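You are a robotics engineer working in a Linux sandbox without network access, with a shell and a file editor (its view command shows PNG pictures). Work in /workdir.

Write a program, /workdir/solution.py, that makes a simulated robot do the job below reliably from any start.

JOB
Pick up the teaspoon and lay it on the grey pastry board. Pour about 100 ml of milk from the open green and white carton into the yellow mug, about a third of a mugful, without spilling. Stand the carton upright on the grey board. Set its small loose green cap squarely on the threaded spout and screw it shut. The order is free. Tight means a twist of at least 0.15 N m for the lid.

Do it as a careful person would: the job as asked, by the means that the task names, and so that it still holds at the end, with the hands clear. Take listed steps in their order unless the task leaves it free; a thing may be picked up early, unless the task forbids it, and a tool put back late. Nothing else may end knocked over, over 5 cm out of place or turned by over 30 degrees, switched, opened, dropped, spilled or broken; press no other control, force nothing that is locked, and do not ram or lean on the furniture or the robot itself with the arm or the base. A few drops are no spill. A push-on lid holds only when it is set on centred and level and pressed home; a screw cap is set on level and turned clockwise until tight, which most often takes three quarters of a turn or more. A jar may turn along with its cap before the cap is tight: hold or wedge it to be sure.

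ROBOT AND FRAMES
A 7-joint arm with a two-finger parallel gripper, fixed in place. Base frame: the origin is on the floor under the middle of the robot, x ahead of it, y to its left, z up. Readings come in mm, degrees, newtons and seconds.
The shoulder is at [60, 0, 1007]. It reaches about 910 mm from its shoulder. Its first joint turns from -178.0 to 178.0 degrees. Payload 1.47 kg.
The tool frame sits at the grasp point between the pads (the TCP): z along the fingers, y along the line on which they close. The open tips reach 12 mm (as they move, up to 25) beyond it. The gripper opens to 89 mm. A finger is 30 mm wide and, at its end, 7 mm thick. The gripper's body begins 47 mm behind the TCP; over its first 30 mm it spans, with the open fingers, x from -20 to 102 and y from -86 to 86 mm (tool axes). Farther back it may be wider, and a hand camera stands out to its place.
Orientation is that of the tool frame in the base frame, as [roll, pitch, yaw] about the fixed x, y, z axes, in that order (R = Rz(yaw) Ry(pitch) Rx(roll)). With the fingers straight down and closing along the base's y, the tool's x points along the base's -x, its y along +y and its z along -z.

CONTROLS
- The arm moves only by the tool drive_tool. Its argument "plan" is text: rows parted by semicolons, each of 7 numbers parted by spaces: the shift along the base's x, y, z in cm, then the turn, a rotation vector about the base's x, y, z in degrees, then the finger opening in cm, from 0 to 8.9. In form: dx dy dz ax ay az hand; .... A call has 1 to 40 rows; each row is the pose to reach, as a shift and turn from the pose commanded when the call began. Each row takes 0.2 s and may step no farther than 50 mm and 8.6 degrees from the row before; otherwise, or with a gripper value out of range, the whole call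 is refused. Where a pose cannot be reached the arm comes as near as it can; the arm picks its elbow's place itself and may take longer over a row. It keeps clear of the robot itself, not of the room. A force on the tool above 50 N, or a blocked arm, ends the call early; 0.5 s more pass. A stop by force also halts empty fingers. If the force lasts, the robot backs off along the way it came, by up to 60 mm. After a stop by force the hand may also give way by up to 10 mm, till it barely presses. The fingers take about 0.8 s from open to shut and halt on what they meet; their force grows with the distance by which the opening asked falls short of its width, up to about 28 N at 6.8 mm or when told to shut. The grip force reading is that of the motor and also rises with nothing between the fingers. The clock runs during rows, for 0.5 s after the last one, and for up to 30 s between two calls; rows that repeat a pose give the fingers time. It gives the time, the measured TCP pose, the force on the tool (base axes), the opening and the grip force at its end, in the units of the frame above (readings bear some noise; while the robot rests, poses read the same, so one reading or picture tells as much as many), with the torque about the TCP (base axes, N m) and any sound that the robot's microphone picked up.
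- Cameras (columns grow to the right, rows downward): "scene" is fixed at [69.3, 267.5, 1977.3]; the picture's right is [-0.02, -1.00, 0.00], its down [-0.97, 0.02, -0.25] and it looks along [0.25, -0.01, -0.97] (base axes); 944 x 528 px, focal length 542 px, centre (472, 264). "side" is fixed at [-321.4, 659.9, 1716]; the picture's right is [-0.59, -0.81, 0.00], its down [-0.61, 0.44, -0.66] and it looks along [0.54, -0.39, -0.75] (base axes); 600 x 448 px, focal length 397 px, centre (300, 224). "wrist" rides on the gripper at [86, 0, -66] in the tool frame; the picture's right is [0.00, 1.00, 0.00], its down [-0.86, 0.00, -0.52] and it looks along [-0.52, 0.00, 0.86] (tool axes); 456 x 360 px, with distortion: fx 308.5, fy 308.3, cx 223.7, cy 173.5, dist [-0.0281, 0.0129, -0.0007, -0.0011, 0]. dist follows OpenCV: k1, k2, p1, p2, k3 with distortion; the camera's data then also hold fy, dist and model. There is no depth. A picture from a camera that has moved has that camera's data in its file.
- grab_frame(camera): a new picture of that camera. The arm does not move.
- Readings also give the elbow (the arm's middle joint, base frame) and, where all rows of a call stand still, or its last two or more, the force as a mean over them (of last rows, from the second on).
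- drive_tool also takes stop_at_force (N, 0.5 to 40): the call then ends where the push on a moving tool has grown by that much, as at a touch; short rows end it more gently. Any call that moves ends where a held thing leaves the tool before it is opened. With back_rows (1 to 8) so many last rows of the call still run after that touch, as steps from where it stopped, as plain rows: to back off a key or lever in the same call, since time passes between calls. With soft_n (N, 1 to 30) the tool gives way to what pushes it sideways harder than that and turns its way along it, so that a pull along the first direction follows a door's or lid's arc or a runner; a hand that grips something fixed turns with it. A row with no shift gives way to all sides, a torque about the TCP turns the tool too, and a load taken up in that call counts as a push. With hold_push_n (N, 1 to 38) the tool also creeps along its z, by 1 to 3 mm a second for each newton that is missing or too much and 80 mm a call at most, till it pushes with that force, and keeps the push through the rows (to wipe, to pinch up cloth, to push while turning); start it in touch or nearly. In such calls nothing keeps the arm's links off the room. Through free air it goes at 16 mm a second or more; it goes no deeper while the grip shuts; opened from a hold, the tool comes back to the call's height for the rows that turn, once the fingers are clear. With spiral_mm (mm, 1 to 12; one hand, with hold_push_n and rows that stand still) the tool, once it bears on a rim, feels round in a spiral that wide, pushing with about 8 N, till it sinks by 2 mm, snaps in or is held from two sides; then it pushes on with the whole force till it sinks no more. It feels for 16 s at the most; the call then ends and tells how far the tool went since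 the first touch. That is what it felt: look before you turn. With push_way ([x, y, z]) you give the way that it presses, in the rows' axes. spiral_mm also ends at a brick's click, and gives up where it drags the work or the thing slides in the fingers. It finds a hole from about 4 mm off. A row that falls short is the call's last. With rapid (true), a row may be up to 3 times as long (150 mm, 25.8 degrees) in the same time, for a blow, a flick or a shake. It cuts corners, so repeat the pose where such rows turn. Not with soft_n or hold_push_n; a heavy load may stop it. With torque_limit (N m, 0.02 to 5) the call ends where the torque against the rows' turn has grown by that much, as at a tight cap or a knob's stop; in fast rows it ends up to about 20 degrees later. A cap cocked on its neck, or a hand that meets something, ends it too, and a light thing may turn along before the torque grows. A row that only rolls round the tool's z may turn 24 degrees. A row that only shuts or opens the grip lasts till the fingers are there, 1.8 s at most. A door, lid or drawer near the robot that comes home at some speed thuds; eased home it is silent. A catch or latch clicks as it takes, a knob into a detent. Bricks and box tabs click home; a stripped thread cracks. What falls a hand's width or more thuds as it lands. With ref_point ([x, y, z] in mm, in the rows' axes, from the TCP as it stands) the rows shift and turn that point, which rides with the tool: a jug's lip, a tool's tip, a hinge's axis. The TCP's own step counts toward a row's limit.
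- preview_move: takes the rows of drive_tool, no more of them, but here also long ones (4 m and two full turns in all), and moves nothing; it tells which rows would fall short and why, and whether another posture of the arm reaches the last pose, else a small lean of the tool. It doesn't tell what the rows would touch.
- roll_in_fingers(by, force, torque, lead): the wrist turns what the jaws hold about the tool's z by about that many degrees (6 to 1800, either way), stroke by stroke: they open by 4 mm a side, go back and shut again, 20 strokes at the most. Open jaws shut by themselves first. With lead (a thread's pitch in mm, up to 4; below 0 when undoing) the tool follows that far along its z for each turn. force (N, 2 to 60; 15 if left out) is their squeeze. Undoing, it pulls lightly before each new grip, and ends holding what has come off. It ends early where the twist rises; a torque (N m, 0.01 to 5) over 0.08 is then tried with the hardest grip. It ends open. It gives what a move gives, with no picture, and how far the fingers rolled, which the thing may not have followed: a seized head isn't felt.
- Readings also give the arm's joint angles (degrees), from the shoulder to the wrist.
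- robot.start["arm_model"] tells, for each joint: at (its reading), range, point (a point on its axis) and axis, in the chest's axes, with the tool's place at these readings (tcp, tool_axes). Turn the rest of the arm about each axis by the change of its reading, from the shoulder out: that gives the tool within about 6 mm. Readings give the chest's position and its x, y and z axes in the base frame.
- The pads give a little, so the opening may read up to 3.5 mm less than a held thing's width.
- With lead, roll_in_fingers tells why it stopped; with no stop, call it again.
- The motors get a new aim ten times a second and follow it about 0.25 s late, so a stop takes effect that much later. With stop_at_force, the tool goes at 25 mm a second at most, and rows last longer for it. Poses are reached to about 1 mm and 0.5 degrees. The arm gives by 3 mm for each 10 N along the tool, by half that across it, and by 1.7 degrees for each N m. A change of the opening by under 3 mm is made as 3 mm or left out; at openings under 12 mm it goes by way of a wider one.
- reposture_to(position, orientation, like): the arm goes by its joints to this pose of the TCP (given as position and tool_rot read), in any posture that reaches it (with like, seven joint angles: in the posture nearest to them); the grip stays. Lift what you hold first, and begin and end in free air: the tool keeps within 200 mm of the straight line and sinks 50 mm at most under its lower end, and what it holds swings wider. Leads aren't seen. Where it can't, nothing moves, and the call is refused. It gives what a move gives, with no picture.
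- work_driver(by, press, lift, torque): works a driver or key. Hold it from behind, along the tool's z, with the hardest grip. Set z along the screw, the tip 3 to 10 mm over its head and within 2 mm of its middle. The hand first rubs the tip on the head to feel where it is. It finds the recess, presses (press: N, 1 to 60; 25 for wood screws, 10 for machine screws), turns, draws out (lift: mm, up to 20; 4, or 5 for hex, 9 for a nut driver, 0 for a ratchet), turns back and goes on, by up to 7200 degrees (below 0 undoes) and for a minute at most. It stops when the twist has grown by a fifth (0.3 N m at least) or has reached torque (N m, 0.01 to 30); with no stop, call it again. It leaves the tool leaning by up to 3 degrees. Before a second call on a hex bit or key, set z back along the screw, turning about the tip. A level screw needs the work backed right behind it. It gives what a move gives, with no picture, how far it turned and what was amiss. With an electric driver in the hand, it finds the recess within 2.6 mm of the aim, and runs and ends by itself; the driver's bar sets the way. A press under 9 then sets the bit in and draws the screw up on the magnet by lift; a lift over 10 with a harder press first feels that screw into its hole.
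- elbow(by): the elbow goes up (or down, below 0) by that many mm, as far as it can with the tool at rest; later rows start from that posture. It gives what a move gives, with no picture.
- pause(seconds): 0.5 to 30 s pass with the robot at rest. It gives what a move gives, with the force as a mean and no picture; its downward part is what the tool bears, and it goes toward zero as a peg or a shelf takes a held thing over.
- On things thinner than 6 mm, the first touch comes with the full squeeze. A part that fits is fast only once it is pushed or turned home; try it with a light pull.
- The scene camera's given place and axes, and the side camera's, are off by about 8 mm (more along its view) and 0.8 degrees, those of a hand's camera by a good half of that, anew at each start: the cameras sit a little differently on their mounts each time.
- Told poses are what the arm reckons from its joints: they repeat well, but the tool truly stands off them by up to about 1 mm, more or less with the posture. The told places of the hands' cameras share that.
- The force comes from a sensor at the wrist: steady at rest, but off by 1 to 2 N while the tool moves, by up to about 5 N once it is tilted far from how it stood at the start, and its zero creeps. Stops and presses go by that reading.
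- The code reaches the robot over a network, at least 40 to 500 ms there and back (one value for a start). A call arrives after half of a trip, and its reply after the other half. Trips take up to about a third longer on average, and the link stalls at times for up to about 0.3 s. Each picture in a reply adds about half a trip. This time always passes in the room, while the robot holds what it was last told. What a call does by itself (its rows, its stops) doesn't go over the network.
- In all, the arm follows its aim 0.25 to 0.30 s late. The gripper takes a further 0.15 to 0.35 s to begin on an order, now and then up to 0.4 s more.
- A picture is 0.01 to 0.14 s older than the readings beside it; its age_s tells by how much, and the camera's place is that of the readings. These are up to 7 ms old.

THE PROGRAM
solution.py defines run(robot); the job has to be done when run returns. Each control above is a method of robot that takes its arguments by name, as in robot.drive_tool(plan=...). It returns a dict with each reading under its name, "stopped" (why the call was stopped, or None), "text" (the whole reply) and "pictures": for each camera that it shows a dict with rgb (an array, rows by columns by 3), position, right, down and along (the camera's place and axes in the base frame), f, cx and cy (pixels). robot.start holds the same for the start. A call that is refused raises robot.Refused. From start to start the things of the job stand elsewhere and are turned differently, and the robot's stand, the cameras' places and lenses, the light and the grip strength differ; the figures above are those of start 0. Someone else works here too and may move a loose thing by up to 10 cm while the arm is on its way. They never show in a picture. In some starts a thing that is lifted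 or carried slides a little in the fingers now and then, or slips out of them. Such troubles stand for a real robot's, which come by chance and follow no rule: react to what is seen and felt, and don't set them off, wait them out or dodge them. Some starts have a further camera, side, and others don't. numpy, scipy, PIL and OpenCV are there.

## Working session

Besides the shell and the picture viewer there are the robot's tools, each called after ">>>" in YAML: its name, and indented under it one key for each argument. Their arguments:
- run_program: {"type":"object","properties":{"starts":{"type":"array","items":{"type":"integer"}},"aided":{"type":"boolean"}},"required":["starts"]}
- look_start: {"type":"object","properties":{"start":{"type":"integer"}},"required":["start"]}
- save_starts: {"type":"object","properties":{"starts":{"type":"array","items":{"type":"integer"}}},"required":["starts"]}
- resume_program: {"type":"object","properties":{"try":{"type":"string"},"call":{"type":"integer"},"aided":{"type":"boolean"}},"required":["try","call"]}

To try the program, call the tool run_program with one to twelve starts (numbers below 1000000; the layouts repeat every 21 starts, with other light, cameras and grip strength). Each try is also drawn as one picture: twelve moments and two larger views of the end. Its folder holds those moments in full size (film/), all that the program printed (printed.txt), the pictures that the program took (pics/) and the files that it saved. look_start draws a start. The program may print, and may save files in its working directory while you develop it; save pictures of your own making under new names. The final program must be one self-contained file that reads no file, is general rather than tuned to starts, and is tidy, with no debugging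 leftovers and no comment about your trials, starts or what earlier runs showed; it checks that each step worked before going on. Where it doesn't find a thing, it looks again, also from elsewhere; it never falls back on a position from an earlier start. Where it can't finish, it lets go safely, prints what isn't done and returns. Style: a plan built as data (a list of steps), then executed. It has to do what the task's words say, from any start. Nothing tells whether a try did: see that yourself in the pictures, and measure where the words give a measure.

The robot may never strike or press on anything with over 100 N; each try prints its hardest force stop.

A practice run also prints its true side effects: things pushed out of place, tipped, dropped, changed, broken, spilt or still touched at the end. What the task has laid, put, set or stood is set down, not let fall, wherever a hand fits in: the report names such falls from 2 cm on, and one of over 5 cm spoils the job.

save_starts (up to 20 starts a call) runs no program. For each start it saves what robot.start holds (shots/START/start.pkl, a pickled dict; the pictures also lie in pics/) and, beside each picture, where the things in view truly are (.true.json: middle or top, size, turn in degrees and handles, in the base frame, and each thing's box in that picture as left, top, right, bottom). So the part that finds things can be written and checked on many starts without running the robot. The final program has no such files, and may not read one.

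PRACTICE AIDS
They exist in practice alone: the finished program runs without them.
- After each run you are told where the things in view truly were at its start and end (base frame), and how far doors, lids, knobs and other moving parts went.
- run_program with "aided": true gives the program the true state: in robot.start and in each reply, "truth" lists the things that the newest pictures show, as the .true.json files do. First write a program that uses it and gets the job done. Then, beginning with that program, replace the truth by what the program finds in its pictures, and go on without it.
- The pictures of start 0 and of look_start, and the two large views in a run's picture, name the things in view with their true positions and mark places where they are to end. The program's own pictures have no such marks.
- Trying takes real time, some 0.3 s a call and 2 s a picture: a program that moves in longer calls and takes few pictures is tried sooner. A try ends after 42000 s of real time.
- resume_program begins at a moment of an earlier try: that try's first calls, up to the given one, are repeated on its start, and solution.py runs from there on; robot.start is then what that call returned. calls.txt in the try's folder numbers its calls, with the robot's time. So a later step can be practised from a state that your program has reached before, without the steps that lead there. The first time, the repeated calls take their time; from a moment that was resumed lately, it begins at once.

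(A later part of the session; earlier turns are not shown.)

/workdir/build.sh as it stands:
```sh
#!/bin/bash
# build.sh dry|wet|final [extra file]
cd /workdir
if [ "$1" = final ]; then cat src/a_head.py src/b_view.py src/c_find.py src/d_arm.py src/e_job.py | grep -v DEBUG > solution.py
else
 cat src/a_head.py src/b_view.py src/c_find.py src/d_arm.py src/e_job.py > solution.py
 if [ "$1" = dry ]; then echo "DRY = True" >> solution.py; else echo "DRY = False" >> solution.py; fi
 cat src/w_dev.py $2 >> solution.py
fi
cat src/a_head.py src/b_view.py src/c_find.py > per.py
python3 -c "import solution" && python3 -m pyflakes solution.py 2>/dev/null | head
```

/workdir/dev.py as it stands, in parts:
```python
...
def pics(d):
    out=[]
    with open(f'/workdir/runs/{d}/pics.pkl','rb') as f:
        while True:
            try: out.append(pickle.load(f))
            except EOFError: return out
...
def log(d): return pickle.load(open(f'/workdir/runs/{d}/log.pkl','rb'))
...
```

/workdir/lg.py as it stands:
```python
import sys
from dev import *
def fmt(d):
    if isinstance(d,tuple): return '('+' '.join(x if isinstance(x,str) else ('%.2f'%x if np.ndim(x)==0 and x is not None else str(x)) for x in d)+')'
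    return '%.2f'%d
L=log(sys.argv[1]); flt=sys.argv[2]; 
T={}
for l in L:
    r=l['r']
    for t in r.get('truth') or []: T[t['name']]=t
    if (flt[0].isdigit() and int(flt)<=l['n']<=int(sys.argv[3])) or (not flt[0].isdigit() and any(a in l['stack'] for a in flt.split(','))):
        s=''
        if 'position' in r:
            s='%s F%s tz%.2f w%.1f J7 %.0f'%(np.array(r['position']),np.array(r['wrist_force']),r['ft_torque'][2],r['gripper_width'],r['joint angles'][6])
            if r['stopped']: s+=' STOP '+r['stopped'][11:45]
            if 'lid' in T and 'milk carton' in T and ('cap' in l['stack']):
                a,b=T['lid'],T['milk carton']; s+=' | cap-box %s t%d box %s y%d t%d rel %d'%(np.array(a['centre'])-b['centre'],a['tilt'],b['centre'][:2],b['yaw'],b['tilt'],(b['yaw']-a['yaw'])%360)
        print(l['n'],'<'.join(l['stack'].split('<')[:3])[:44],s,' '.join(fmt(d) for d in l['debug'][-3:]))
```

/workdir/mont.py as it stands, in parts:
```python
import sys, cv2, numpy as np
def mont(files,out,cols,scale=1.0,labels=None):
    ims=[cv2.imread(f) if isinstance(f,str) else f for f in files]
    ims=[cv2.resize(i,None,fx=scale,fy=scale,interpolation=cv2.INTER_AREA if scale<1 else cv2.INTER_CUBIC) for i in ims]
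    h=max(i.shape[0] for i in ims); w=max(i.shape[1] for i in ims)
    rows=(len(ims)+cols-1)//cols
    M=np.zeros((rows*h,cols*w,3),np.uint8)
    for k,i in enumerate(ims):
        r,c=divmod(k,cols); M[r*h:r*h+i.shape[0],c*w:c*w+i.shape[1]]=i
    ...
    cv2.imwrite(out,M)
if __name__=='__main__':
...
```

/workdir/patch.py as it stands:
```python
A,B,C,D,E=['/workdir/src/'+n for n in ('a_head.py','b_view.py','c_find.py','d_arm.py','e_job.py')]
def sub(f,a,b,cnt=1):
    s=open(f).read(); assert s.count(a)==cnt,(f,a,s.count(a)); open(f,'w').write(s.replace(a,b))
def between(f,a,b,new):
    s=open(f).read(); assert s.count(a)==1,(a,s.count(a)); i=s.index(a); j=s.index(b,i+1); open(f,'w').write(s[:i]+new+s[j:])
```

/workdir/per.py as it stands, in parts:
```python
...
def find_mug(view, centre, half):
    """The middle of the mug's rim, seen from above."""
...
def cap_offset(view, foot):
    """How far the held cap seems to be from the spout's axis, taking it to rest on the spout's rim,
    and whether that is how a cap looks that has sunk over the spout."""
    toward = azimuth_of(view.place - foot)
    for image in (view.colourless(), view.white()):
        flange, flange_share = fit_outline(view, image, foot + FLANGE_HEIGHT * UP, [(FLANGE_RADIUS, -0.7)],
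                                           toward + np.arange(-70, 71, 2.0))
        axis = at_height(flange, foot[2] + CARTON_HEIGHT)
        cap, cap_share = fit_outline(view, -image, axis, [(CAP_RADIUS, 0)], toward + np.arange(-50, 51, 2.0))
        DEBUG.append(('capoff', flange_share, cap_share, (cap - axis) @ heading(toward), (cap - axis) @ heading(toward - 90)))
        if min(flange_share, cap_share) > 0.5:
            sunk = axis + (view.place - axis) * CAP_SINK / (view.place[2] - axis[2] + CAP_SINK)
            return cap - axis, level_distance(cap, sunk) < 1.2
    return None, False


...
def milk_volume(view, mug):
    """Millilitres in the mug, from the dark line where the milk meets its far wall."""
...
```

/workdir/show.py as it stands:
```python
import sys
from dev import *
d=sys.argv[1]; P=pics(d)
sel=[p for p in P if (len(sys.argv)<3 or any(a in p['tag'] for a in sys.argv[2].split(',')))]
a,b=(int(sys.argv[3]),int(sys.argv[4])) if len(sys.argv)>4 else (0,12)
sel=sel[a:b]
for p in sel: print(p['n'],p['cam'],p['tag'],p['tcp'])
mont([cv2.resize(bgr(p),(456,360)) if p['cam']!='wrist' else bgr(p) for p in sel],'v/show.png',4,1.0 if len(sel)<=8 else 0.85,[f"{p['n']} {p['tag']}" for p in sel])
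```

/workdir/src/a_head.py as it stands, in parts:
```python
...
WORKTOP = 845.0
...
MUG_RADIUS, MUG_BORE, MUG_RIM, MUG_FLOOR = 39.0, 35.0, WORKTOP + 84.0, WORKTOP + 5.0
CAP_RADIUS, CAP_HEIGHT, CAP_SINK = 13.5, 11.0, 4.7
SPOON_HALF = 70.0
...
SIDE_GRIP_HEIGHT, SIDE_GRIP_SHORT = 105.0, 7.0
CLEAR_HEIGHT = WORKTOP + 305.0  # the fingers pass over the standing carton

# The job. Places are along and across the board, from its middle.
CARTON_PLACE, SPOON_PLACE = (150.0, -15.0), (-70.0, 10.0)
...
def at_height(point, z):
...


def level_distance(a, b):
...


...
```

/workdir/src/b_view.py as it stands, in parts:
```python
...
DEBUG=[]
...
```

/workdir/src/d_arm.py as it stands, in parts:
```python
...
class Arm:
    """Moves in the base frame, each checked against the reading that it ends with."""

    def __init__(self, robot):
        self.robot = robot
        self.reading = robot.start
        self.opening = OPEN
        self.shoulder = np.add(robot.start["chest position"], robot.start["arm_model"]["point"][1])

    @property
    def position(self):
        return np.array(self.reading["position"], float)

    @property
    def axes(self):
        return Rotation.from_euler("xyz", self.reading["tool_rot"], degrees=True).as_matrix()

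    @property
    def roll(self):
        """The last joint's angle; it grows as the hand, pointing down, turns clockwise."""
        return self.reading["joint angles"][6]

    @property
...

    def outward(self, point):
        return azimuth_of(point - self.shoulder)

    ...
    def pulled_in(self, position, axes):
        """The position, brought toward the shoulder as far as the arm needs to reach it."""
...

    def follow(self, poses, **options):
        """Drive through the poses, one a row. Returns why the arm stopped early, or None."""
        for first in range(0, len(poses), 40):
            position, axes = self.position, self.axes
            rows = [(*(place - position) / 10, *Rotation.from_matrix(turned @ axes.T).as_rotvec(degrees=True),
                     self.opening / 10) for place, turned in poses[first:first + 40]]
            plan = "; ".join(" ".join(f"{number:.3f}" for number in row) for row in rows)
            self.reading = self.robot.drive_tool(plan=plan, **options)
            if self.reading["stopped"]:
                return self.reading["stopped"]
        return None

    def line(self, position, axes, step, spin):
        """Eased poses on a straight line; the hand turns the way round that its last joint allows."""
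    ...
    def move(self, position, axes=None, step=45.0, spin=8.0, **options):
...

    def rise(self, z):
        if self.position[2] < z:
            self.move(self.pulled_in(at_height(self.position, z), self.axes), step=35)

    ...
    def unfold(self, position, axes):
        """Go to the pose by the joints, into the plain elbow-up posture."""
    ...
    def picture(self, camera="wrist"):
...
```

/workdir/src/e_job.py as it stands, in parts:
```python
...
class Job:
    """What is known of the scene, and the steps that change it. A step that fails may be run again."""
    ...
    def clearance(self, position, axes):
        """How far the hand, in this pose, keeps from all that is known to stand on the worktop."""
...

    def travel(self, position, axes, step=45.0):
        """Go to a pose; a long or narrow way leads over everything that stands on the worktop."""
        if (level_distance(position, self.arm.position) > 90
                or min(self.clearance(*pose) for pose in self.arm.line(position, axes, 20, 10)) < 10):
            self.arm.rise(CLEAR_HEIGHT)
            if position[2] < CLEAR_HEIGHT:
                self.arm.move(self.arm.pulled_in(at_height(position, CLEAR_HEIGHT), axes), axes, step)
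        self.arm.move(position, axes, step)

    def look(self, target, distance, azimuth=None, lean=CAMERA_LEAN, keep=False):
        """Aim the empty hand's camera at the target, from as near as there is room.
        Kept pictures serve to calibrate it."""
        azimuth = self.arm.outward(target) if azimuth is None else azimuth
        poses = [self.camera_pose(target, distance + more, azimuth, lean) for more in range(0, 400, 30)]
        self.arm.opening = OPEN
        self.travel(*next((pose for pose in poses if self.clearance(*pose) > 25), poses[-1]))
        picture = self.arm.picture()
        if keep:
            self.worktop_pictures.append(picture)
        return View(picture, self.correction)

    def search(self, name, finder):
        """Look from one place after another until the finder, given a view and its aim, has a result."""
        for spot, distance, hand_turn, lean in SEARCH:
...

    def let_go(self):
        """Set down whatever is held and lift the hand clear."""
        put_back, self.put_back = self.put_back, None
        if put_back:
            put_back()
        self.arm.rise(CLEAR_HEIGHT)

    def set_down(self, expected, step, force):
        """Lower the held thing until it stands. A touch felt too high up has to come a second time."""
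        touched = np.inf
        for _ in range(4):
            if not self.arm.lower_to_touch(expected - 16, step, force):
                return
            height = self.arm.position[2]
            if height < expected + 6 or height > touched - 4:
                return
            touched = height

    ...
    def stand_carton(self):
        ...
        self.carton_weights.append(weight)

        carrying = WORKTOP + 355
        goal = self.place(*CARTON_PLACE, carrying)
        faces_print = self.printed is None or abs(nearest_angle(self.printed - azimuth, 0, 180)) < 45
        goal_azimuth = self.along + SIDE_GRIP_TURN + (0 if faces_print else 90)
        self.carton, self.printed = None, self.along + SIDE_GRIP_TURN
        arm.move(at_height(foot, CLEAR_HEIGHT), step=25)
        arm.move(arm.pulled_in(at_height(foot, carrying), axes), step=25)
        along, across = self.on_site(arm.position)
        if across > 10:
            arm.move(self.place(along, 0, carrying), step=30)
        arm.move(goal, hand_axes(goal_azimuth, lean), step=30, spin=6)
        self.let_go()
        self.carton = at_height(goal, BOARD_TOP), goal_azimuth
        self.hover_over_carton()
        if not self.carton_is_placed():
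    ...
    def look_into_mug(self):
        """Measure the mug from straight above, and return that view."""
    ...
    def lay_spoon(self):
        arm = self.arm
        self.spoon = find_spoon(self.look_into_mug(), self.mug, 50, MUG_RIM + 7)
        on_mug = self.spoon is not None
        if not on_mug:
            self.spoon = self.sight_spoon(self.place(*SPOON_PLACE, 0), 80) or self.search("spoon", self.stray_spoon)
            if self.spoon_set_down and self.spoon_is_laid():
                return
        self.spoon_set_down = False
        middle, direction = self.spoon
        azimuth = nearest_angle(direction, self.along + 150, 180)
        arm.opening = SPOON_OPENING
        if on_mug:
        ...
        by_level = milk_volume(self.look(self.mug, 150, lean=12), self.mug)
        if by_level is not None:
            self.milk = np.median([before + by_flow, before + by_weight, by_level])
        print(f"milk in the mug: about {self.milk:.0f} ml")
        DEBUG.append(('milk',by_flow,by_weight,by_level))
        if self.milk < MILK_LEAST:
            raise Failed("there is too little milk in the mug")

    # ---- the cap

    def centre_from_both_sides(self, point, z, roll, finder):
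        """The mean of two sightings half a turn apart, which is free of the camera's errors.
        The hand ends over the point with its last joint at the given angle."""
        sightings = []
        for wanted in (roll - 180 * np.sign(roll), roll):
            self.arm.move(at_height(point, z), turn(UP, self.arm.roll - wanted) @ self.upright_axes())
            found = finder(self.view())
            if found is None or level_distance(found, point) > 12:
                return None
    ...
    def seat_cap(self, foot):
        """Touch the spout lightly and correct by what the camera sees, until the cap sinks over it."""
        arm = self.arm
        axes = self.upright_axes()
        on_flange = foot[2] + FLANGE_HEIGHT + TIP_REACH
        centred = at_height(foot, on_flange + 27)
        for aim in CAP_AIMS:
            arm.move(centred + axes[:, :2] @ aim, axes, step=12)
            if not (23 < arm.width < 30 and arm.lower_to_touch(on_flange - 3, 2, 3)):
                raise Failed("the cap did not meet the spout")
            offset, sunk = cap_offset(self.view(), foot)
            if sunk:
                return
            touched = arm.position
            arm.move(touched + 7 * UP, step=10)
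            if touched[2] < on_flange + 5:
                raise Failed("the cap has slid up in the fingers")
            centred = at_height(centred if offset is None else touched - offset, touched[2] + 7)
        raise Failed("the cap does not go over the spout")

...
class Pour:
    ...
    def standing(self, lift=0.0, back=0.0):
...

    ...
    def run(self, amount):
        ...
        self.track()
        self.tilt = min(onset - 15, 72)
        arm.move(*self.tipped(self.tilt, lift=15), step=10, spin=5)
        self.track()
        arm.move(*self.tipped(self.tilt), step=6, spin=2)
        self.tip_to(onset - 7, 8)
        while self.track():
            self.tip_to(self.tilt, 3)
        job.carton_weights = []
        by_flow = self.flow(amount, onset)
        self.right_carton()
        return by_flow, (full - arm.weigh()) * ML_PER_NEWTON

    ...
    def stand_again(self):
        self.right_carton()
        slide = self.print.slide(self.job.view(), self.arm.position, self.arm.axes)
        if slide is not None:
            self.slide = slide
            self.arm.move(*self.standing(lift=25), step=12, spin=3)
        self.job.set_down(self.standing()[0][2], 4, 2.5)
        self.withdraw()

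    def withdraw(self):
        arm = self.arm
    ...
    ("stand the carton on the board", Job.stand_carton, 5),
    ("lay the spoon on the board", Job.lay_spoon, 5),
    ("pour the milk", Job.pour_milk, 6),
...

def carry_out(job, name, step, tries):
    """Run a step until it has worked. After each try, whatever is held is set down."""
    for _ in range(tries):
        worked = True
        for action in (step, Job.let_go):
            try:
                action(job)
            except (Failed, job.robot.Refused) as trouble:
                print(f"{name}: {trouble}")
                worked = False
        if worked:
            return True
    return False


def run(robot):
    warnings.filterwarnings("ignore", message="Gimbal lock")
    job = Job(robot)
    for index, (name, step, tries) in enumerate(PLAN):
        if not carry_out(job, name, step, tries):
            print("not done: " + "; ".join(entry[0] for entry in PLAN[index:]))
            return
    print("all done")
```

```bash
cd /workdir; cat kin.py | head -60; for s in 6 18 22 13; do echo == $s; cat runs/020_start$s/printed.txt | head -70; done
```

```text
import numpy as np
from scipy.spatial.transform import Rotation as Rot
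class Model:
    def __init__(s,start):
        m=start['arm_model']; c=np.array(start['chest position'],float)
        s.at=np.radians(m['at']); s.rng=np.radians(m['range']); s.pt=np.array(m['point'])+c
        s.ax=np.array(m['axis']); s.ax/=np.linalg.norm(s.ax,axis=1)[:,None]
        s.tcp=np.array(m['tcp'])+c; s.R=Rot.from_matrix(np.array(m['tool_axes']).T).as_matrix()
    def fk(s,q):
        R=np.eye(3); t=np.zeros(3); P=[];A=[]
        for i in range(7):
            P.append(R@s.pt[i]+t); A.append(R@s.ax[i])
            k=s.ax[i]; a=q[i]-s.at[i]; K=np.array([[0,-k[2],k[1]],[k[2],0,-k[0]],[-k[1],k[0],0]])
            Ri=np.eye(3)+np.sin(a)*K+(1-np.cos(a))*K@K
            t=R@(s.pt[i]-Ri@s.pt[i])+t; R=R@Ri
        return R@s.tcp+t,R@s.R,np.array(P),np.array(A)
    def ik(s,p,R,q,pref=None,n=150):
        q=np.array(q,float)
        for k in range(n):
            pp,RR,P,A=s.fk(q)
            e=np.r_[(p-pp)/300,Rot.from_matrix(R@RR.T).as_rotvec()]
            J=np.r_[np.cross(A,pp-P).T/300,A.T]
            Ji=J.T@np.linalg.inv(J@J.T+1e-3*np.eye(6))
            dq=Ji@e
            if pref is not None and k<n-15: dq+=(np.eye(7)-Ji@J)@(0.3*(pref-q)*np.array([.3,.3,1,.3,.3,.3,.05]))
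            dq*=min(1,0.3/max(abs(dq).max(),1e-9))
            q=np.clip(q+dq,s.rng[:,0],s.rng[:,1])
            if abs(dq).max()<1e-4: break
        return q,np.linalg.norm(e)
== 6
  !! moved mug [39. 49.  0.] call 93 move<travel<look<pour_milk
milk in the mug: about 100 ml
   capoff z1111.7 0.85 1.00 | -2.62 0.67
   capoff z1107.4 0.73 1.00 | 3.71 0.14
[147 370s] check the result ok carton [-1.  -0.9] mug [-40.9 -52.4] spoon [0.5 9.2] turned 263
all done
== 18
milk in the mug: about 100 ml
   capoff z1114.3 1.00 1.00 | -3.02 0.80
   capoff z1109.9 0.80 1.00 | 3.01 0.10
   capoff z1114.4 0.92 1.00 | -3.94 0.40
   capoff z1109.9 0.80 1.00 | 2.92 0.14
   capoff z1114.3 1.00 1.00 | -3.07 0.39
   capoff z1109.9 0.79 1.00 | 3.07 0.18
   capoff z1114.5 1.00 1.00 | -2.05 1.21
   capoff z1110.0 0.79 1.00 | 2.87 0.19
   capoff z1114.2 0.92 1.00 | -3.69 0.30
   capoff z1109.7 0.82 1.00 | 2.87 0.29
   capoff z1114.2 1.00 1.00 | -4.26 0.24
   capoff z1109.7 0.82 1.00 | 2.95 0.26
   capoff z1114.4 1.00 1.00 | -4.36 -1.07
   capoff z1109.7 0.82 1.00 | 3.07 0.28
   capoff z1114.1 1.00 1.00 | -4.46 0.15
   capoff z1109.7 0.83 1.00 | 3.01 0.28
   capoff z1114.3 1.00 1.00 | -3.18 0.77
   capoff z1109.7 0.80 1.00 | 3.07 0.23
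   capoff z1114.2 1.00 1.00 | -4.60 0.32
screw the cap on: the cap does not go over the spout
   capoff z1108.7 0.86 1.00 | -2.00 0.17
   capoff z1104.3 0.70 1.00 | 3.18 0.15
   capoff z1108.9 0.87 1.00 | -3.58 -0.68
   capoff z1104.3 0.68 1.00 | 3.26 0.05
[264 472s] check the result ok carton [-0.9 -0.4] mug [1.5 0.4] spoon [-3.4  4.1] turned 262
all done
== 22
  stop 40 move<travel<lay_spoon stopped in row 7: the held thing left the tool; the commanded pose is now the measured one
lay the spoon on the board: the hand did not get where it was sent (stopped in row 7: the held thing left the tool; the commanded pose is now the measured one)
lay the spoon on the board: the spoon is not in the fingers
  stop 68 lift_small<lay_spoon stopped in row 6: the held thing left the tool; the commanded pose is now the measured one
lay the spoon on the board: the spoon is not in the fingers
milk in the mug: about 100 ml
   capoff z1108.3 1.00 1.00 | -0.55 0.80
   capoff z1103.8 0.77 1.00 | 3.86 0.05
[191 419s] check the result ok carton [-0.7  0.4] mug [0.4 0.4] spoon [-1.   3.6] turned 271
all done
== 13
milk in the mug: about 100 ml
   capoff z1110.6 0.94 1.00 | -3.97 -0.17
   capoff z1106.3 0.72 1.00 | 3.65 -0.02
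[145 313s] check the result ok carton [ 2.2 -0.4] mug [ 1.7 -0.4] spoon [-2.2  5.1] turned 332
all done
```

```bash
cd /workdir; cp solution.py v/dry_020.py; cat > solution.py <<'E'
import numpy as np
def run(robot):
    def p(t,r): print(t,np.round(r['position'],1),np.round(r['tool_rot']),np.round(r['joint angles']),np.round(r['elbow']),r['clock'],r['stopped'], r['text'][:160].replace('\n',' ') if t.startswith('e') else '')
    p('s',robot.start)
    for by in (100,100,-60,300):
        try: p('elbow %d'%by,robot.elbow(by=by))
        except robot.Refused as e: print('refused',e)
E
```

```text
(no output)
```

>>> resume_program:
  try: "020_start12"
  call: 41

```text
start 12: the program ran to its end; ended at 98 s after 4 calls; force stops 0; side effects: teaspoon is still touched; picture: runs/021_start12/film.png
truly, at the start (base frame, mm): teaspoon middle [597.0, 174.0, 935.0], turned -45.0 degrees; pastry board middle [240.0, 446.0, 848.0], turned -45.0 degrees; milk carton middle [624.0, 292.0, 961.0], turned -166.0 degrees; mug middle [611.0, 160.0, 887.0], turned -45.0 degrees; bread box lid middle [509.0, 530.0, 983.0], turned to -0.0 degrees (shut 0.0, open 92.0); lid middle [474.0, 92.0, 850.0], turned -45.0 degrees
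truly, at the end (base frame, mm): teaspoon middle [588.0, 171.0, 1135.0], turned -44.0 degrees; pastry board middle [240.0, 446.0, 848.0], turned -45.0 degrees; milk carton middle [327.0, 320.0, 968.0], turned -116.0 degrees; mug middle [611.0, 160.0, 887.0], turned -45.0 degrees; lid middle [474.0, 92.0, 850.0], turned -45.0 degrees; bread box lid middle [509.0, 530.0, 983.0], turned to -0.0 degrees (shut 0.0, open 92.0); slice of bread middle [551.0, 487.0, 856.0]
truly, parts that move: bread box lid turns from 0 (shut) to 92 (open) degrees: -0 at the start, -0 to -0 on the way, -0 at the end; wine cart drawer slides from 0 (shut) to 328 (open) mm: 0 at the start, 0 to 0 on the way, 0 at the end
s [ 588.5  168.7 1150.3] [-180.   -0.  136.] [158. -43. -94.  54. -48. 113. -96.] [ 269.  -26. 1218.] 91.2 None 
elbow 100 [ 588.4  168.9 1150.4] [-180.   -0.  136.] [ 171.  -26. -136.   57.  -18.  103. -109.] [ 227.   10. 1253.] 92.9 None clock: 92.9 position: [588.4, 168.9, 1150.4] tool_rot: [-179.7, -0.1, 136.2] wrist_force: [-0.3, -0.6, -0.4] ft_torque: [0.1, -0.03, 0.0] gripper_width: 6.4 gri
elbow 100 [ 588.3  168.9 1150.2] [-180.   -0.  136.] [ 171.  -26. -136.   57.  -18.  103. -109.] [ 228.   10. 1253.] 93.9 None clock: 93.9 position: [588.3, 168.9, 1150.2] tool_rot: [-179.6, -0.1, 136.2] wrist_force: [-0.1, -0.7, -0.4] ft_torque: [0.12, 0.0, 0.0] gripper_width: 6.4 grip
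elbow -60 [ 588.8  169.3 1149.8] [-180.   -0.  136.] [160. -53. -77.  53. -64. 121. -91.] [ 290.  -30. 1194.] 95.7 None clock: 95.7 position: [588.8, 169.3, 1149.8] tool_rot: [-179.7, -0.1, 136.0] wrist_force: [-0.4, -0.6, -0.4] ft_torque: [0.1, -0.05, 0.0] gripper_width: 6.4 gri
elbow 300 [ 588.4  169.5 1150.1] [-180.   -0.  136.] [ 167.  -28. -128.   57.  -22.  104. -107.] [ 233.    2. 1249.] 97.5 None clock: 97.5 position: [588.4, 169.5, 1150.1] tool_rot: [-179.7, -0.1, 136.1] wrist_force: [-0.7, -0.7, -0.3] ft_torque: [0.13, -0.1, 0.0] gripper_width: 6.4 gri
```

>>> resume_program:
  try: "020_start20"
  call: 23

```text
start 20: the program ran to its end; ended at 66 s after 4 calls; force stops 0; side effects: milk is still touched; picture: runs/022_start20/film.png
truly, at the start (base frame, mm): teaspoon middle [597.0, 174.0, 935.0], turned -45.0 degrees; pastry board middle [240.0, 446.0, 848.0], turned -45.0 degrees; milk carton middle [663.0, 251.0, 961.0], turned -76.0 degrees; mug middle [611.0, 160.0, 887.0], turned -45.0 degrees
truly, at the end (base frame, mm): teaspoon middle [597.0, 174.0, 935.0], turned -45.0 degrees; pastry board middle [240.0, 446.0, 848.0], turned -45.0 degrees; milk carton middle [329.0, 318.0, 1119.0], turned -118.0 degrees; mug middle [611.0, 160.0, 887.0], turned -45.0 degrees; bread box lid middle [509.0, 530.0, 983.0], turned to -0.0 degrees (shut 0.0, open 92.0); bread box middle [509.0, 531.0, 902.0], turned -45.0 degrees; lid middle [474.0, 92.0, 850.0], turned -45.0 degrees; oil bottle middle [326.0, 685.0, 989.0], turned -53.0 degrees; slice of bread middle [551.0, 487.0, 856.0]
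truly, parts that move: bread box lid turns from 0 (shut) to 92 (open) degrees: -0 at the start, -0 to -0 on the way, -0 at the end; wine cart drawer slides from 0 (shut) to 328 (open) mm: 0 at the start, 0 to 0 on the way, 0 at the end
s [ 329.2  319.1 1200.8] [180. -30. -28.] [ 111.   83. -146.   91.   56.  119.   23.] [ -14.  277. 1087.] 60.6 None 
elbow 100 [ 329.1  318.8 1200.8] [180. -30. -28.] [ 111.   83. -146.   91.   56.  119.   23.] [ -14.  277. 1087.] 61.8 None clock: 61.8 position: [329.1, 318.8, 1200.8] tool_rot: [179.7, -30.2, -27.6] wrist_force: [0.4, 0.0, -4.1] ft_torque: [0.01, 0.05, -0.02] gripper_width: 65.5 gr
elbow 100 [ 329.1  318.8 1200.8] [180. -30. -28.] [ 111.   83. -146.   91.   56.  119.   23.] [ -14.  277. 1087.] 62.9 None clock: 62.9 position: [329.1, 318.8, 1200.8] tool_rot: [179.7, -30.2, -27.6] wrist_force: [0.2, 0.1, -4.0] ft_torque: [0.01, 0.03, -0.01] gripper_width: 65.5 gr
elbow -60 [ 328.1  319.1 1201.2] [180. -30. -28.] [  90.   92. -166.   88.   74.  138.   14.] [  73.  294. 1049.] 64.4 None clock: 64.4 position: [328.1, 319.1, 1201.2] tool_rot: [179.8, -30.4, -27.6] wrist_force: [-0.2, 0.1, -3.2] ft_torque: [0.02, 0.05, -0.01] gripper_width: 65.5 g
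elbow 300 [ 328.8  319.  1200.6] [180. -30. -28.] [ 110.   83. -147.   91.   57.  120.   22.] [ -11.  279. 1084.] 65.8 None clock: 65.8 position: [328.8, 319.0, 1200.6] tool_rot: [179.8, -30.2, -27.6] wrist_force: [-0.1, 0.1, -3.5] ft_torque: [0.01, 0.04, -0.01] gripper_width: 65.5 g
```

```bash
cd /workdir; grep -H "!! moved" runs/*/printed.txt | grep -v "0\. *0\. *-\?[0-9]\.\]" | cut -c1-150 | head -40; python3 lg.py 020_start22 30 80 | cut -c1-170
```

```text
runs/010_start0/printed.txt:  !! moved milk carton [1. 1. 5.] 0.0 call 149 262.4 tcp-thing [ -0.   1. 140.]
runs/010_start0/printed.txt:  !! moved milk carton [ 2.  2. -5.] 0.0 call 150 264.2 tcp-thing [ -1.  -0. 136.]
runs/010_start19/printed.txt:  !! moved milk carton [1. 0. 5.] 1.0 call 149 265.1 tcp-thing [  0.   0. 140.]
runs/010_start19/printed.txt:  !! moved milk carton [ 1.  0. -5.] -1.0 call 150 266.8 tcp-thing [ -1.   0. 136.]
runs/010_start3/printed.txt:  !! moved milk carton [ 1. -1.  4.] 0.0 call 151 264.2 tcp-thing [ -0.  -1. 137.]
runs/010_start3/printed.txt:  !! moved milk carton [ 0. -1. -5.] 0.0 call 152 265.7 tcp-thing [ -2.   0. 134.]
runs/010_start5/printed.txt:  !! moved milk carton [1. 0. 5.] 0.0 call 146 248.2 tcp-thing [  0.  -0. 142.]
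runs/010_start5/printed.txt:  !! moved milk carton [ 0. -1. -5.] 0.0 call 147 249.9 tcp-thing [ -1.  -1. 139.]
runs/013_start14/printed.txt:  !! moved mug [32. 48.  0.] call 128 move<travel<look<sight_spoon<stray_spoon<search<lay_spoon
runs/013_start14/printed.txt:  !! moved mug [4. 7. 0.] call 130 move<rise<travel<look<search<lay_spoon
runs/020_start20/printed.txt:  !! moved milk carton [-1.  0. -4.] call 35 move<lay_spoon
runs/020_start20/printed.txt:  !! moved milk carton [1. 0. 4.] call 36 move<rise<let_go
runs/020_start20/printed.txt:  !! moved milk carton [-2.  0. -4.] call 47 move<lay_spoon
runs/020_start20/printed.txt:  !! moved milk carton [ 2. -1.  4.] call 48 move<lay_spoon
runs/020_start6/printed.txt:  !! moved mug [39. 49.  0.] call 93 move<travel<look<pour_milk
30 move<travel<look [ 559.5  163.5 1018. ] F[-0.2  0.   0.4] tz-0.01 w88.4 J7 5 
31 look<look_into_mug<lay_spoon  
32 move<travel<lay_spoon [ 597.6  174.2 1020.3] F[-0.1  0.3  0.4] tz0.00 w23.7 J7 -123 1.31 (mug 0.77) (spoon 0.91)
33 view<lay_spoon  
34 move<lay_spoon [596.7 174.8 976.6] F[-0.3 -0.1  0.3] tz0.00 w23.7 J7 -123 0.58
35 move<lay_spoon [596.9 174.1 950.7] F[-0.1  0.2  0.3] tz0.00 w23.7 J7 -123 
36 hold_still<grip<lay_spoon [597.  174.  950.6] F[0.  0.2 0.4] tz0.00 w6.8 J7 -123 
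37 lift_small<lay_spoon [596.6 173.8 995.7] F[ 0.1  0.3 -0.2] tz-0.01 w6.8 J7 -123 
38 move<rise<travel [ 587.4  170.3 1150.5] F[0.5 0.3 0. ] tz-0.01 w6.8 J7 -123 
39 move<travel<lay_spoon [ 193.   503.  1149.7] F[0.2 0.1 0.1] tz0.00 w6.8 J7 -59 
40 move<travel<lay_spoon [194.  502.4 988.6] F[0.2 0.1 0.8] tz0.00 w0.0 J7 -59 STOP row 7: the held thing left the too 
41 hold_still<grip<release_small [194.1 502.  988.7] F[0.1 0.2 0.4] tz0.00 w24.1 J7 -59 
42 move<rise<let_go [ 194.   502.  1149.7] F[-0.1  0.1  0.5] tz0.00 w24.1 J7 -58 
43 move<rise<travel [ 193.9  501.9 1150.5] F[0.2 0.3 0.3] tz0.00 w88.8 J7 -58 
44 move<travel<look [ 559.8  162.6 1150.1] F[0.1 0.  0.4] tz0.00 w88.8 J7 4 
45 move<travel<look [ 559.6  161.7 1017.7] F[0.  0.2 0.6] tz-0.01 w88.8 J7 4 
46 look<look_into_mug<lay_spoon  
47 move<rise<travel [ 559.2  162.3 1150.3] F[0.  0.1 0.5] tz-0.01 w88.8 J7 5 1.34 (mug 0.87) (spoon 0.52)
48 move<travel<look [ 183.   463.8 1149.8] F[0.1 0.1 0.3] tz0.02 w88.8 J7 -4 
49 move<travel<look [183.8 463.7 985.7] F[ 0.3 -0.1  0.6] tz0.05 w88.8 J7 -6 
50 look<sight_spoon<lay_spoon  
51 move<travel<lay_spoon [147.2 533.3 948.1] F[0.6 0.2 0.4] tz0.00 w24.1 J7 -51 (spoon 0.85)
52 move<lay_spoon [147.6 532.7 902.9] F[0.1 0.1 0.4] tz0.00 w24.1 J7 -51 
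53 move<lay_spoon [147.4 532.8 877.6] F[ 0.3 -0.5  2.3] tz0.02 w24.1 J7 -51 
54 hold_still<grip<lay_spoon [147.1 532.5 876.8] F[0.1 0.1 0.9] tz0.00 w2.9 J7 -51 
55 hold_still<grip<let_go [147.3 532.6 877.3] F[0.7 0.2 1.8] tz-0.02 w24.1 J7 -51 
56 move<rise<let_go [ 146.9  532.6 1150. ] F[ 0.1 -0.1  0.2] tz0.00 w24.1 J7 -51 
57 move<travel<look [ 559.4  162.4 1149.4] F[-0.1  0.2  0.5] tz-0.02 w88.4 J7 4 
58 move<travel<look [ 559.1  162.1 1018. ] F[0.1 0.2 0.6] tz-0.01 w88.4 J7 4 
59 look<look_into_mug<lay_spoon  
60 move<rise<travel [ 559.   162.5 1150.4] F[0.1 0.2 0.6] tz-0.01 w88.4 J7 4 1.28 (mug 0.87) (spoon 0.56)
61 move<travel<look [ 183.5  464.5 1149.7] F[0.1 0.  0.5] tz0.02 w88.4 J7 -4 
62 move<travel<look [183.5 464.2 986. ] F[0.1 0.  0.7] tz0.02 w88.4 J7 -4 
63 look<sight_spoon<lay_spoon  
64 move<travel<lay_spoon [155.3 534.4 947.8] F[0.3 0.2 0.6] tz0.00 w23.7 J7 -76 (spoon 0.91)
65 move<lay_spoon [155.6 534.5 902.7] F[0.2 0.2 0.7] tz0.00 w23.7 J7 -75 
66 move<lay_spoon [154.9 534.7 877.6] F[0.4 0.  0.5] tz0.00 w23.7 J7 -75 
67 hold_still<grip<lay_spoon [155.  534.6 877.6] F[ 0.3 -0.1  0.6] tz0.00 w6.8 J7 -75 
68 lift_small<lay_spoon [155.  534.4 921.8] F[0.5 0.2 0.8] tz-0.01 w0.0 J7 -75 STOP row 6: the held thing left the too 
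69 hold_still<grip<let_go [155.  534.4 921.9] F[0.5 0.  0.5] tz0.00 w24.1 J7 -75 
70 move<rise<let_go [ 154.9  534.  1149.9] F[0.2 0.1 0.5] tz0.00 w24.1 J7 -75 
71 move<rise<travel [ 155.1  534.  1149.7] F[0.2 0.1 0.6] tz0.00 w88.4 J7 -75 
72 move<travel<look [ 559.2  162.1 1150.1] F[ 0.2 -0.2  0.6] tz0.02 w88.4 J7 4 
73 move<travel<look [ 559.4  162.8 1017.9] F[ 0.3 -0.2  0.6] tz0.02 w88.4 J7 5 
74 look<look_into_mug<lay_spoon  
75 move<rise<travel [ 559.   162.4 1150.6] F[ 0.1 -0.1  0.7] tz0.01 w88.4 J7 5 1.23 (mug 0.93) (spoon 0.62)
76 move<travel<look [ 183.8  464.9 1150.3] F[ 0.2 -0.1  0.8] tz0.03 w88.4 J7 -4 
77 move<travel<look [183.9 463.4 985.5] F[ 0.5 -0.3  0.7] tz0.06 w88.4 J7 -6 
78 look<sight_spoon<lay_spoon  
79 move<travel<lay_spoon [150.7 539.7 947.8] F[0.3 0.  0.7] tz0.00 w24.4 J7 -78 (spoon 0.90)
80 move<lay_spoon [151.3 538.5 902.4] F[ 0.2 -0.1  1.2] tz0.00 w24.4 J7 -79 
```

```bash
cd /workdir; ls runs/020_start4/ runs/020_start4/film; python3 - <<'E'
from dev import *
for d in ('020_start4','020_start12'):
    print([(p['n'],p['cam'],p['tag']) for p in pics(d) if p['cam']!='wrist'])
E
```

```text
runs/020_start4/:
calls.txt
film
film.png
log.pkl
pics
pics.pkl
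printed.txt
solution.py

runs/020_start4/film:
00_0s.png
01_17s.png
02_43s.png
03_60s.png
04_81s.png
05_102s.png
06_133s.png
07_153s.png
08_172s.png
09_206s.png
10_268s.png
11_315s.png
[(0, 'scene', 'start'), (0, 'side', 'start'), (60, 'scene', 'run<pour_milk'), (61, 'side', 'run<pour_milk'), (71, 'scene', 'run<pour_milk')]
[(0, 'scene', 'start'), (0, 'side', 'start'), (76, 'scene', 'run<pour_milk'), (77, 'side', 'run<pour_milk'), (87, 'scene', 'run<pour_milk')]
```

```bash
cd /workdir; python3 - <<'E'
from dev import *
for l in log('020_start6'):
    r=l['r']
    if 88<=l['n']<=98:
        T={t['name']:t for t in r.get('truth') or []}
        print(l['n'],'<'.join(l['stack'].split('<')[:4])[:40],r.get('clock'),r.get('position'),r.get('wrist_force'),T.get('mug',{}).get('centre'),T.get('mug',{}).get('yaw'),r.get('heard'))
E
python3 show.py 020_start6 pour_milk 0 20
```

```text
88 move<rise<let_go<pour_milk 226.3 [329.0, 324.2, 1149.6] [-0.2, -0.1, -0.2] [611.0, 160.0, 887.0] -45.0 None
89 move<rise<travel<look 227.4 [329.0, 324.5, 1151.0] [0.0, -0.2, 0.1] [611.0, 160.0, 887.0] -45.0 None
90 move<travel<look<look_into_mug 230.6 [560.3, 162.1, 1149.4] [-0.3, -0.2, -0.2] [611.0, 160.0, 887.0] -45.0 None
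91 move<travel<look<look_into_mug 232.6 [559.7, 162.0, 1018.2] [0.0, 0.0, 0.0] [611.0, 160.0, 887.0] -45.0 None
92 look<look_into_mug<pour_milk None None None [611.0, 160.0, 887.0] -45.0 None
93 move<travel<look<pour_milk 235.1 [576.7, 168.4, 988.4] [0.2, -0.2, -0.1] [650.0, 209.0, 887.0] -37.0 None
94 look<pour_milk None None None [654.0, 215.0, 887.0] -37.0 None
95 move<rise<let_go 238.4 [577.1, 168.5, 1150.0] [-0.4, -0.2, 0.1] [654.0, 215.0, 887.0] -37.0 None
96 move<travel<hover_over_carton<set_cap_on 241.9 [329.4, 324.8, 1150.4] [-0.1, -0.1, -0.2] [654.0, 215.0, 887.0] -37.0 None
97 view<hover_over_carton<set_cap_on<screw_ None None None [654.0, 215.0, 887.0] -37.0 None
98 move<travel<look<pick_up_cap 245.9 [436.3, 84.6, 1150.2] [-0.2, -0.4, -0.2] [654.0, 215.0, 887.0] -37.0 None
50 wrist look<look_into_mug<pour_milk [560.3, 160.5, 1017.9]
53 wrist view<hover_over_carton<stand_carton<pour_milk [330.8, 325.1, 1149.9]
57 scene run<pour_milk [228.2, 371.7, 956.8]
58 side run<pour_milk [228.2, 371.7, 956.8]
63 wrist view<run<pour_milk [322.6, 328.7, 957.5]
66 wrist view<track<run<pour_milk [323.1, 328.5, 1001.8]
68 scene run<pour_milk [493.9, 82.9, 1030.4]
69 wrist view<track<run<pour_milk [493.9, 82.9, 1030.4]
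71 wrist view<track<run<pour_milk [496.4, 85.3, 960.7]
74 wrist view<track<run<pour_milk [492.2, 81.1, 943.6]
80 wrist view<stand_again<let_go<pour_milk [324.2, 328.3, 1001.5]
92 wrist look<look_into_mug<pour_milk [559.7, 162.0, 1018.2]
94 wrist look<pour_milk [576.7, 168.4, 988.4]
```

View /workdir/v/show.png

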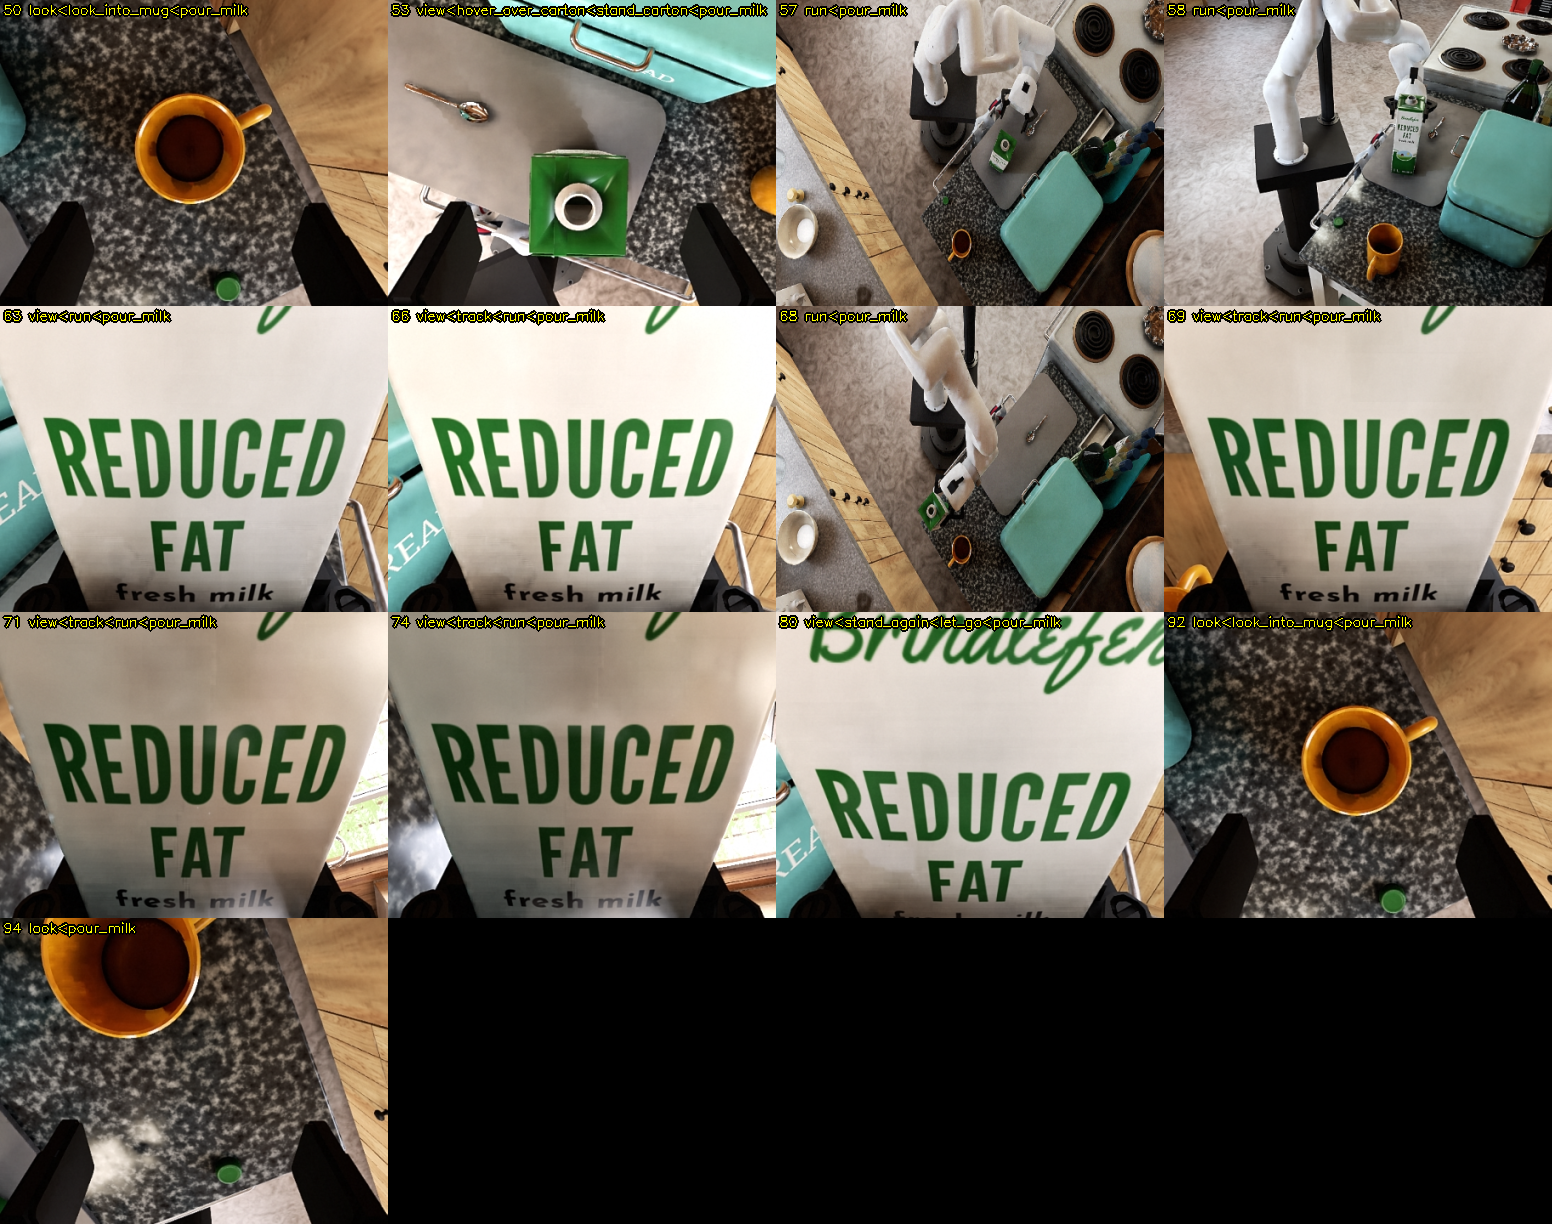

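```bash
cd /workdir; cat > p.py <<'E'
from patch import *
sub(A,'''CLEAR_HEIGHT = WORKTOP + 305.0  # the fingers pass over the standing carton
''','''CLEAR_HEIGHT = WORKTOP + 305.0  # the fingers pass over the standing carton
SWING_HEIGHT = WORKTOP + 385.0  # they pass over everything, even on a move by the joints
''')
sub(A,'CAP_SINK = 13.5, 11.0, 4.7','CAP_SINK = 13.5, 11.0, 4.0')
sub(C,'level_distance(cap, sunk) < 1.2','level_distance(cap, sunk) < 1.5')
sub(D,'''    def outward(self, point):''','''    @property
    def twisted(self):
        """Whether the elbow has wandered so far sideways that it could sink, or a joint run out of range."""
        return abs(self.reading["joint angles"][2]) > 45

    def outward(self, point):''')
sub(D,'if self.position[2] < z:','if self.position[2] < z - 3:')
between(E,'    def travel(self','    def look(self','''    def travel(self, position, axes, step=45.0):
        """Go to a pose; a long or narrow way leads over everything that stands on the worktop."""
        arm = self.arm
        if arm.twisted and arm.position[2] > CLEAR_HEIGHT - 5:
            self.untwist(position, axes)
        if (level_distance(position, arm.position) > 90
                or min(self.clearance(*pose) for pose in arm.line(position, axes, 20, 10)) < 10):
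            arm.rise(CLEAR_HEIGHT)
            if position[2] < CLEAR_HEIGHT:
                arm.move(arm.pulled_in(at_height(position, CLEAR_HEIGHT), axes), axes, step)
                if arm.twisted:
                    self.untwist(position, axes)
                    arm.move(arm.pulled_in(at_height(position, CLEAR_HEIGHT), axes), axes, step)
        arm.move(position, axes, step)

    def untwist(self, position, axes):
        """High over the position, bring the arm back into its plain posture."""
        arm = self.arm
        high = arm.pulled_in(at_height(arm.position, max(arm.position[2], SWING_HEIGHT)), arm.axes)
        arm.follow(arm.line(high, arm.axes, 35, 8))
        arm.unfold(arm.pulled_in(at_height(position, SWING_HEIGHT), axes), axes)

''')
between(E,'    def let_go(self','    def set_down(','''    def let_go(self):
        """Set down whatever is held and lift the hand clear."""
        if self.put_back:
            self.put_back()
            self.put_back = None
        self.arm.rise(CLEAR_HEIGHT)

''')
sub(E,'''        self.job.set_down(self.standing()[0][2], 4, 2.5)
        self.withdraw()
''','''        self.job.set_down(self.standing()[0][2], 4, 2.5)
        self.job.put_back = self.withdraw
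        self.withdraw()
''')
between(E,'def carry_out(','def run(robot','''def carry_out(job, name, step, tries):
    """Run a step until it has worked, each time beginning and ending with an empty hand."""
    for _ in range(tries):
        try:
            job.let_go()
            step(job)
            job.let_go()
            return True
        except (Failed, job.robot.Refused) as trouble:
            print(f"{name}: {trouble}")
    return False


''')
sub(E,'''            print("not done: "''','''            carry_out(job, "let go", Job.let_go, 3)
            print("not done: "''')
sub(E,'Job.lay_spoon, 5)','Job.lay_spoon, 8)')
sub(E,'''        centred = at_height(foot, on_flange + 27)
''','''        centred, on_rim = at_height(foot, on_flange + 27), -np.inf
''')
sub(E,'''            if sunk:
                return
            touched = arm.position
''','''            touched = arm.position
            if sunk and touched[2] < on_rim - 0.7 * CAP_SINK:
                return
            on_rim = touched[2]
''')
sub(E,'''        self.look_into_mug()
        by_level = milk_volume(self.look(self.mug, 150, lean=12), self.mug)
''','''        by_level = self.read_milk_level()
''')
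sub(E,'''    # ---- the cap

''','''    def read_milk_level(self):
        for _ in range(3):
            self.look_into_mug()
            view = self.look(self.mug, 150, lean=12)
            mug = find_mug(view, self.mug, 20)
            if mug is not None and level_distance(mug, self.mug) < 4:
                return milk_volume(view, mug)
        return None

    # ---- the cap

''')
sub(E,'''        job.carton_weights = []
''','''        [arm.picture(name) for name in before]  # DEBUG
        job.carton_weights = []
''')
E
python3 p.py && ./build.sh dry; grep -n "def travel" -A28 src/e_job.py | head -5
```

```text
78:    def travel(self, position, axes, step=45.0):
79-        """Go to a pose; a long or narrow way leads over everything that stands on the worktop."""
80-        arm = self.arm
81-        if arm.twisted and arm.position[2] > CLEAR_HEIGHT - 5:
82-            self.untwist(position, axes)
```

```bash
cd /workdir; cat > p.py <<'E'
from patch import *
between(E,'    def travel(self','    def look(self','''    def travel(self, position, axes, step=45.0):
        """Go to a pose; a long or narrow way leads over everything that stands on the worktop."""
        arm = self.arm
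        if (level_distance(position, arm.position) > 90
                or min(self.clearance(*pose) for pose in arm.line(position, axes, 20, 10)) < 10):
            arm.rise(CLEAR_HEIGHT)
            if arm.twisted:
                arm.follow(arm.line(arm.over(arm.position, arm.axes, SWING_HEIGHT), arm.axes, 35, 8))
                arm.unfold(arm.over(position, axes, SWING_HEIGHT), axes)
            if position[2] < CLEAR_HEIGHT:
                arm.move(arm.over(position, axes, CLEAR_HEIGHT), axes, step)
        arm.move(position, axes, step)

''')
sub(D,'''    def follow(self''','''    def over(self, position, axes, z):
        """A place within reach over the position, at least so high."""
        return self.pulled_in(at_height(position, max(position[2], z)), axes)

    def follow(self''')
sub(D,'self.move(self.pulled_in(at_height(self.position, z), self.axes), step=35)','self.move(self.over(self.position, self.axes, z), step=35)')
sub(E,'arm.move(arm.pulled_in(at_height(foot, carrying), axes), step=25)','arm.move(arm.over(foot, axes, carrying), step=25)')
sub(D,'[2]) > 45','[2]) > 40')
E
python3 p.py && ./build.sh wet
```

```text
(no output)
```

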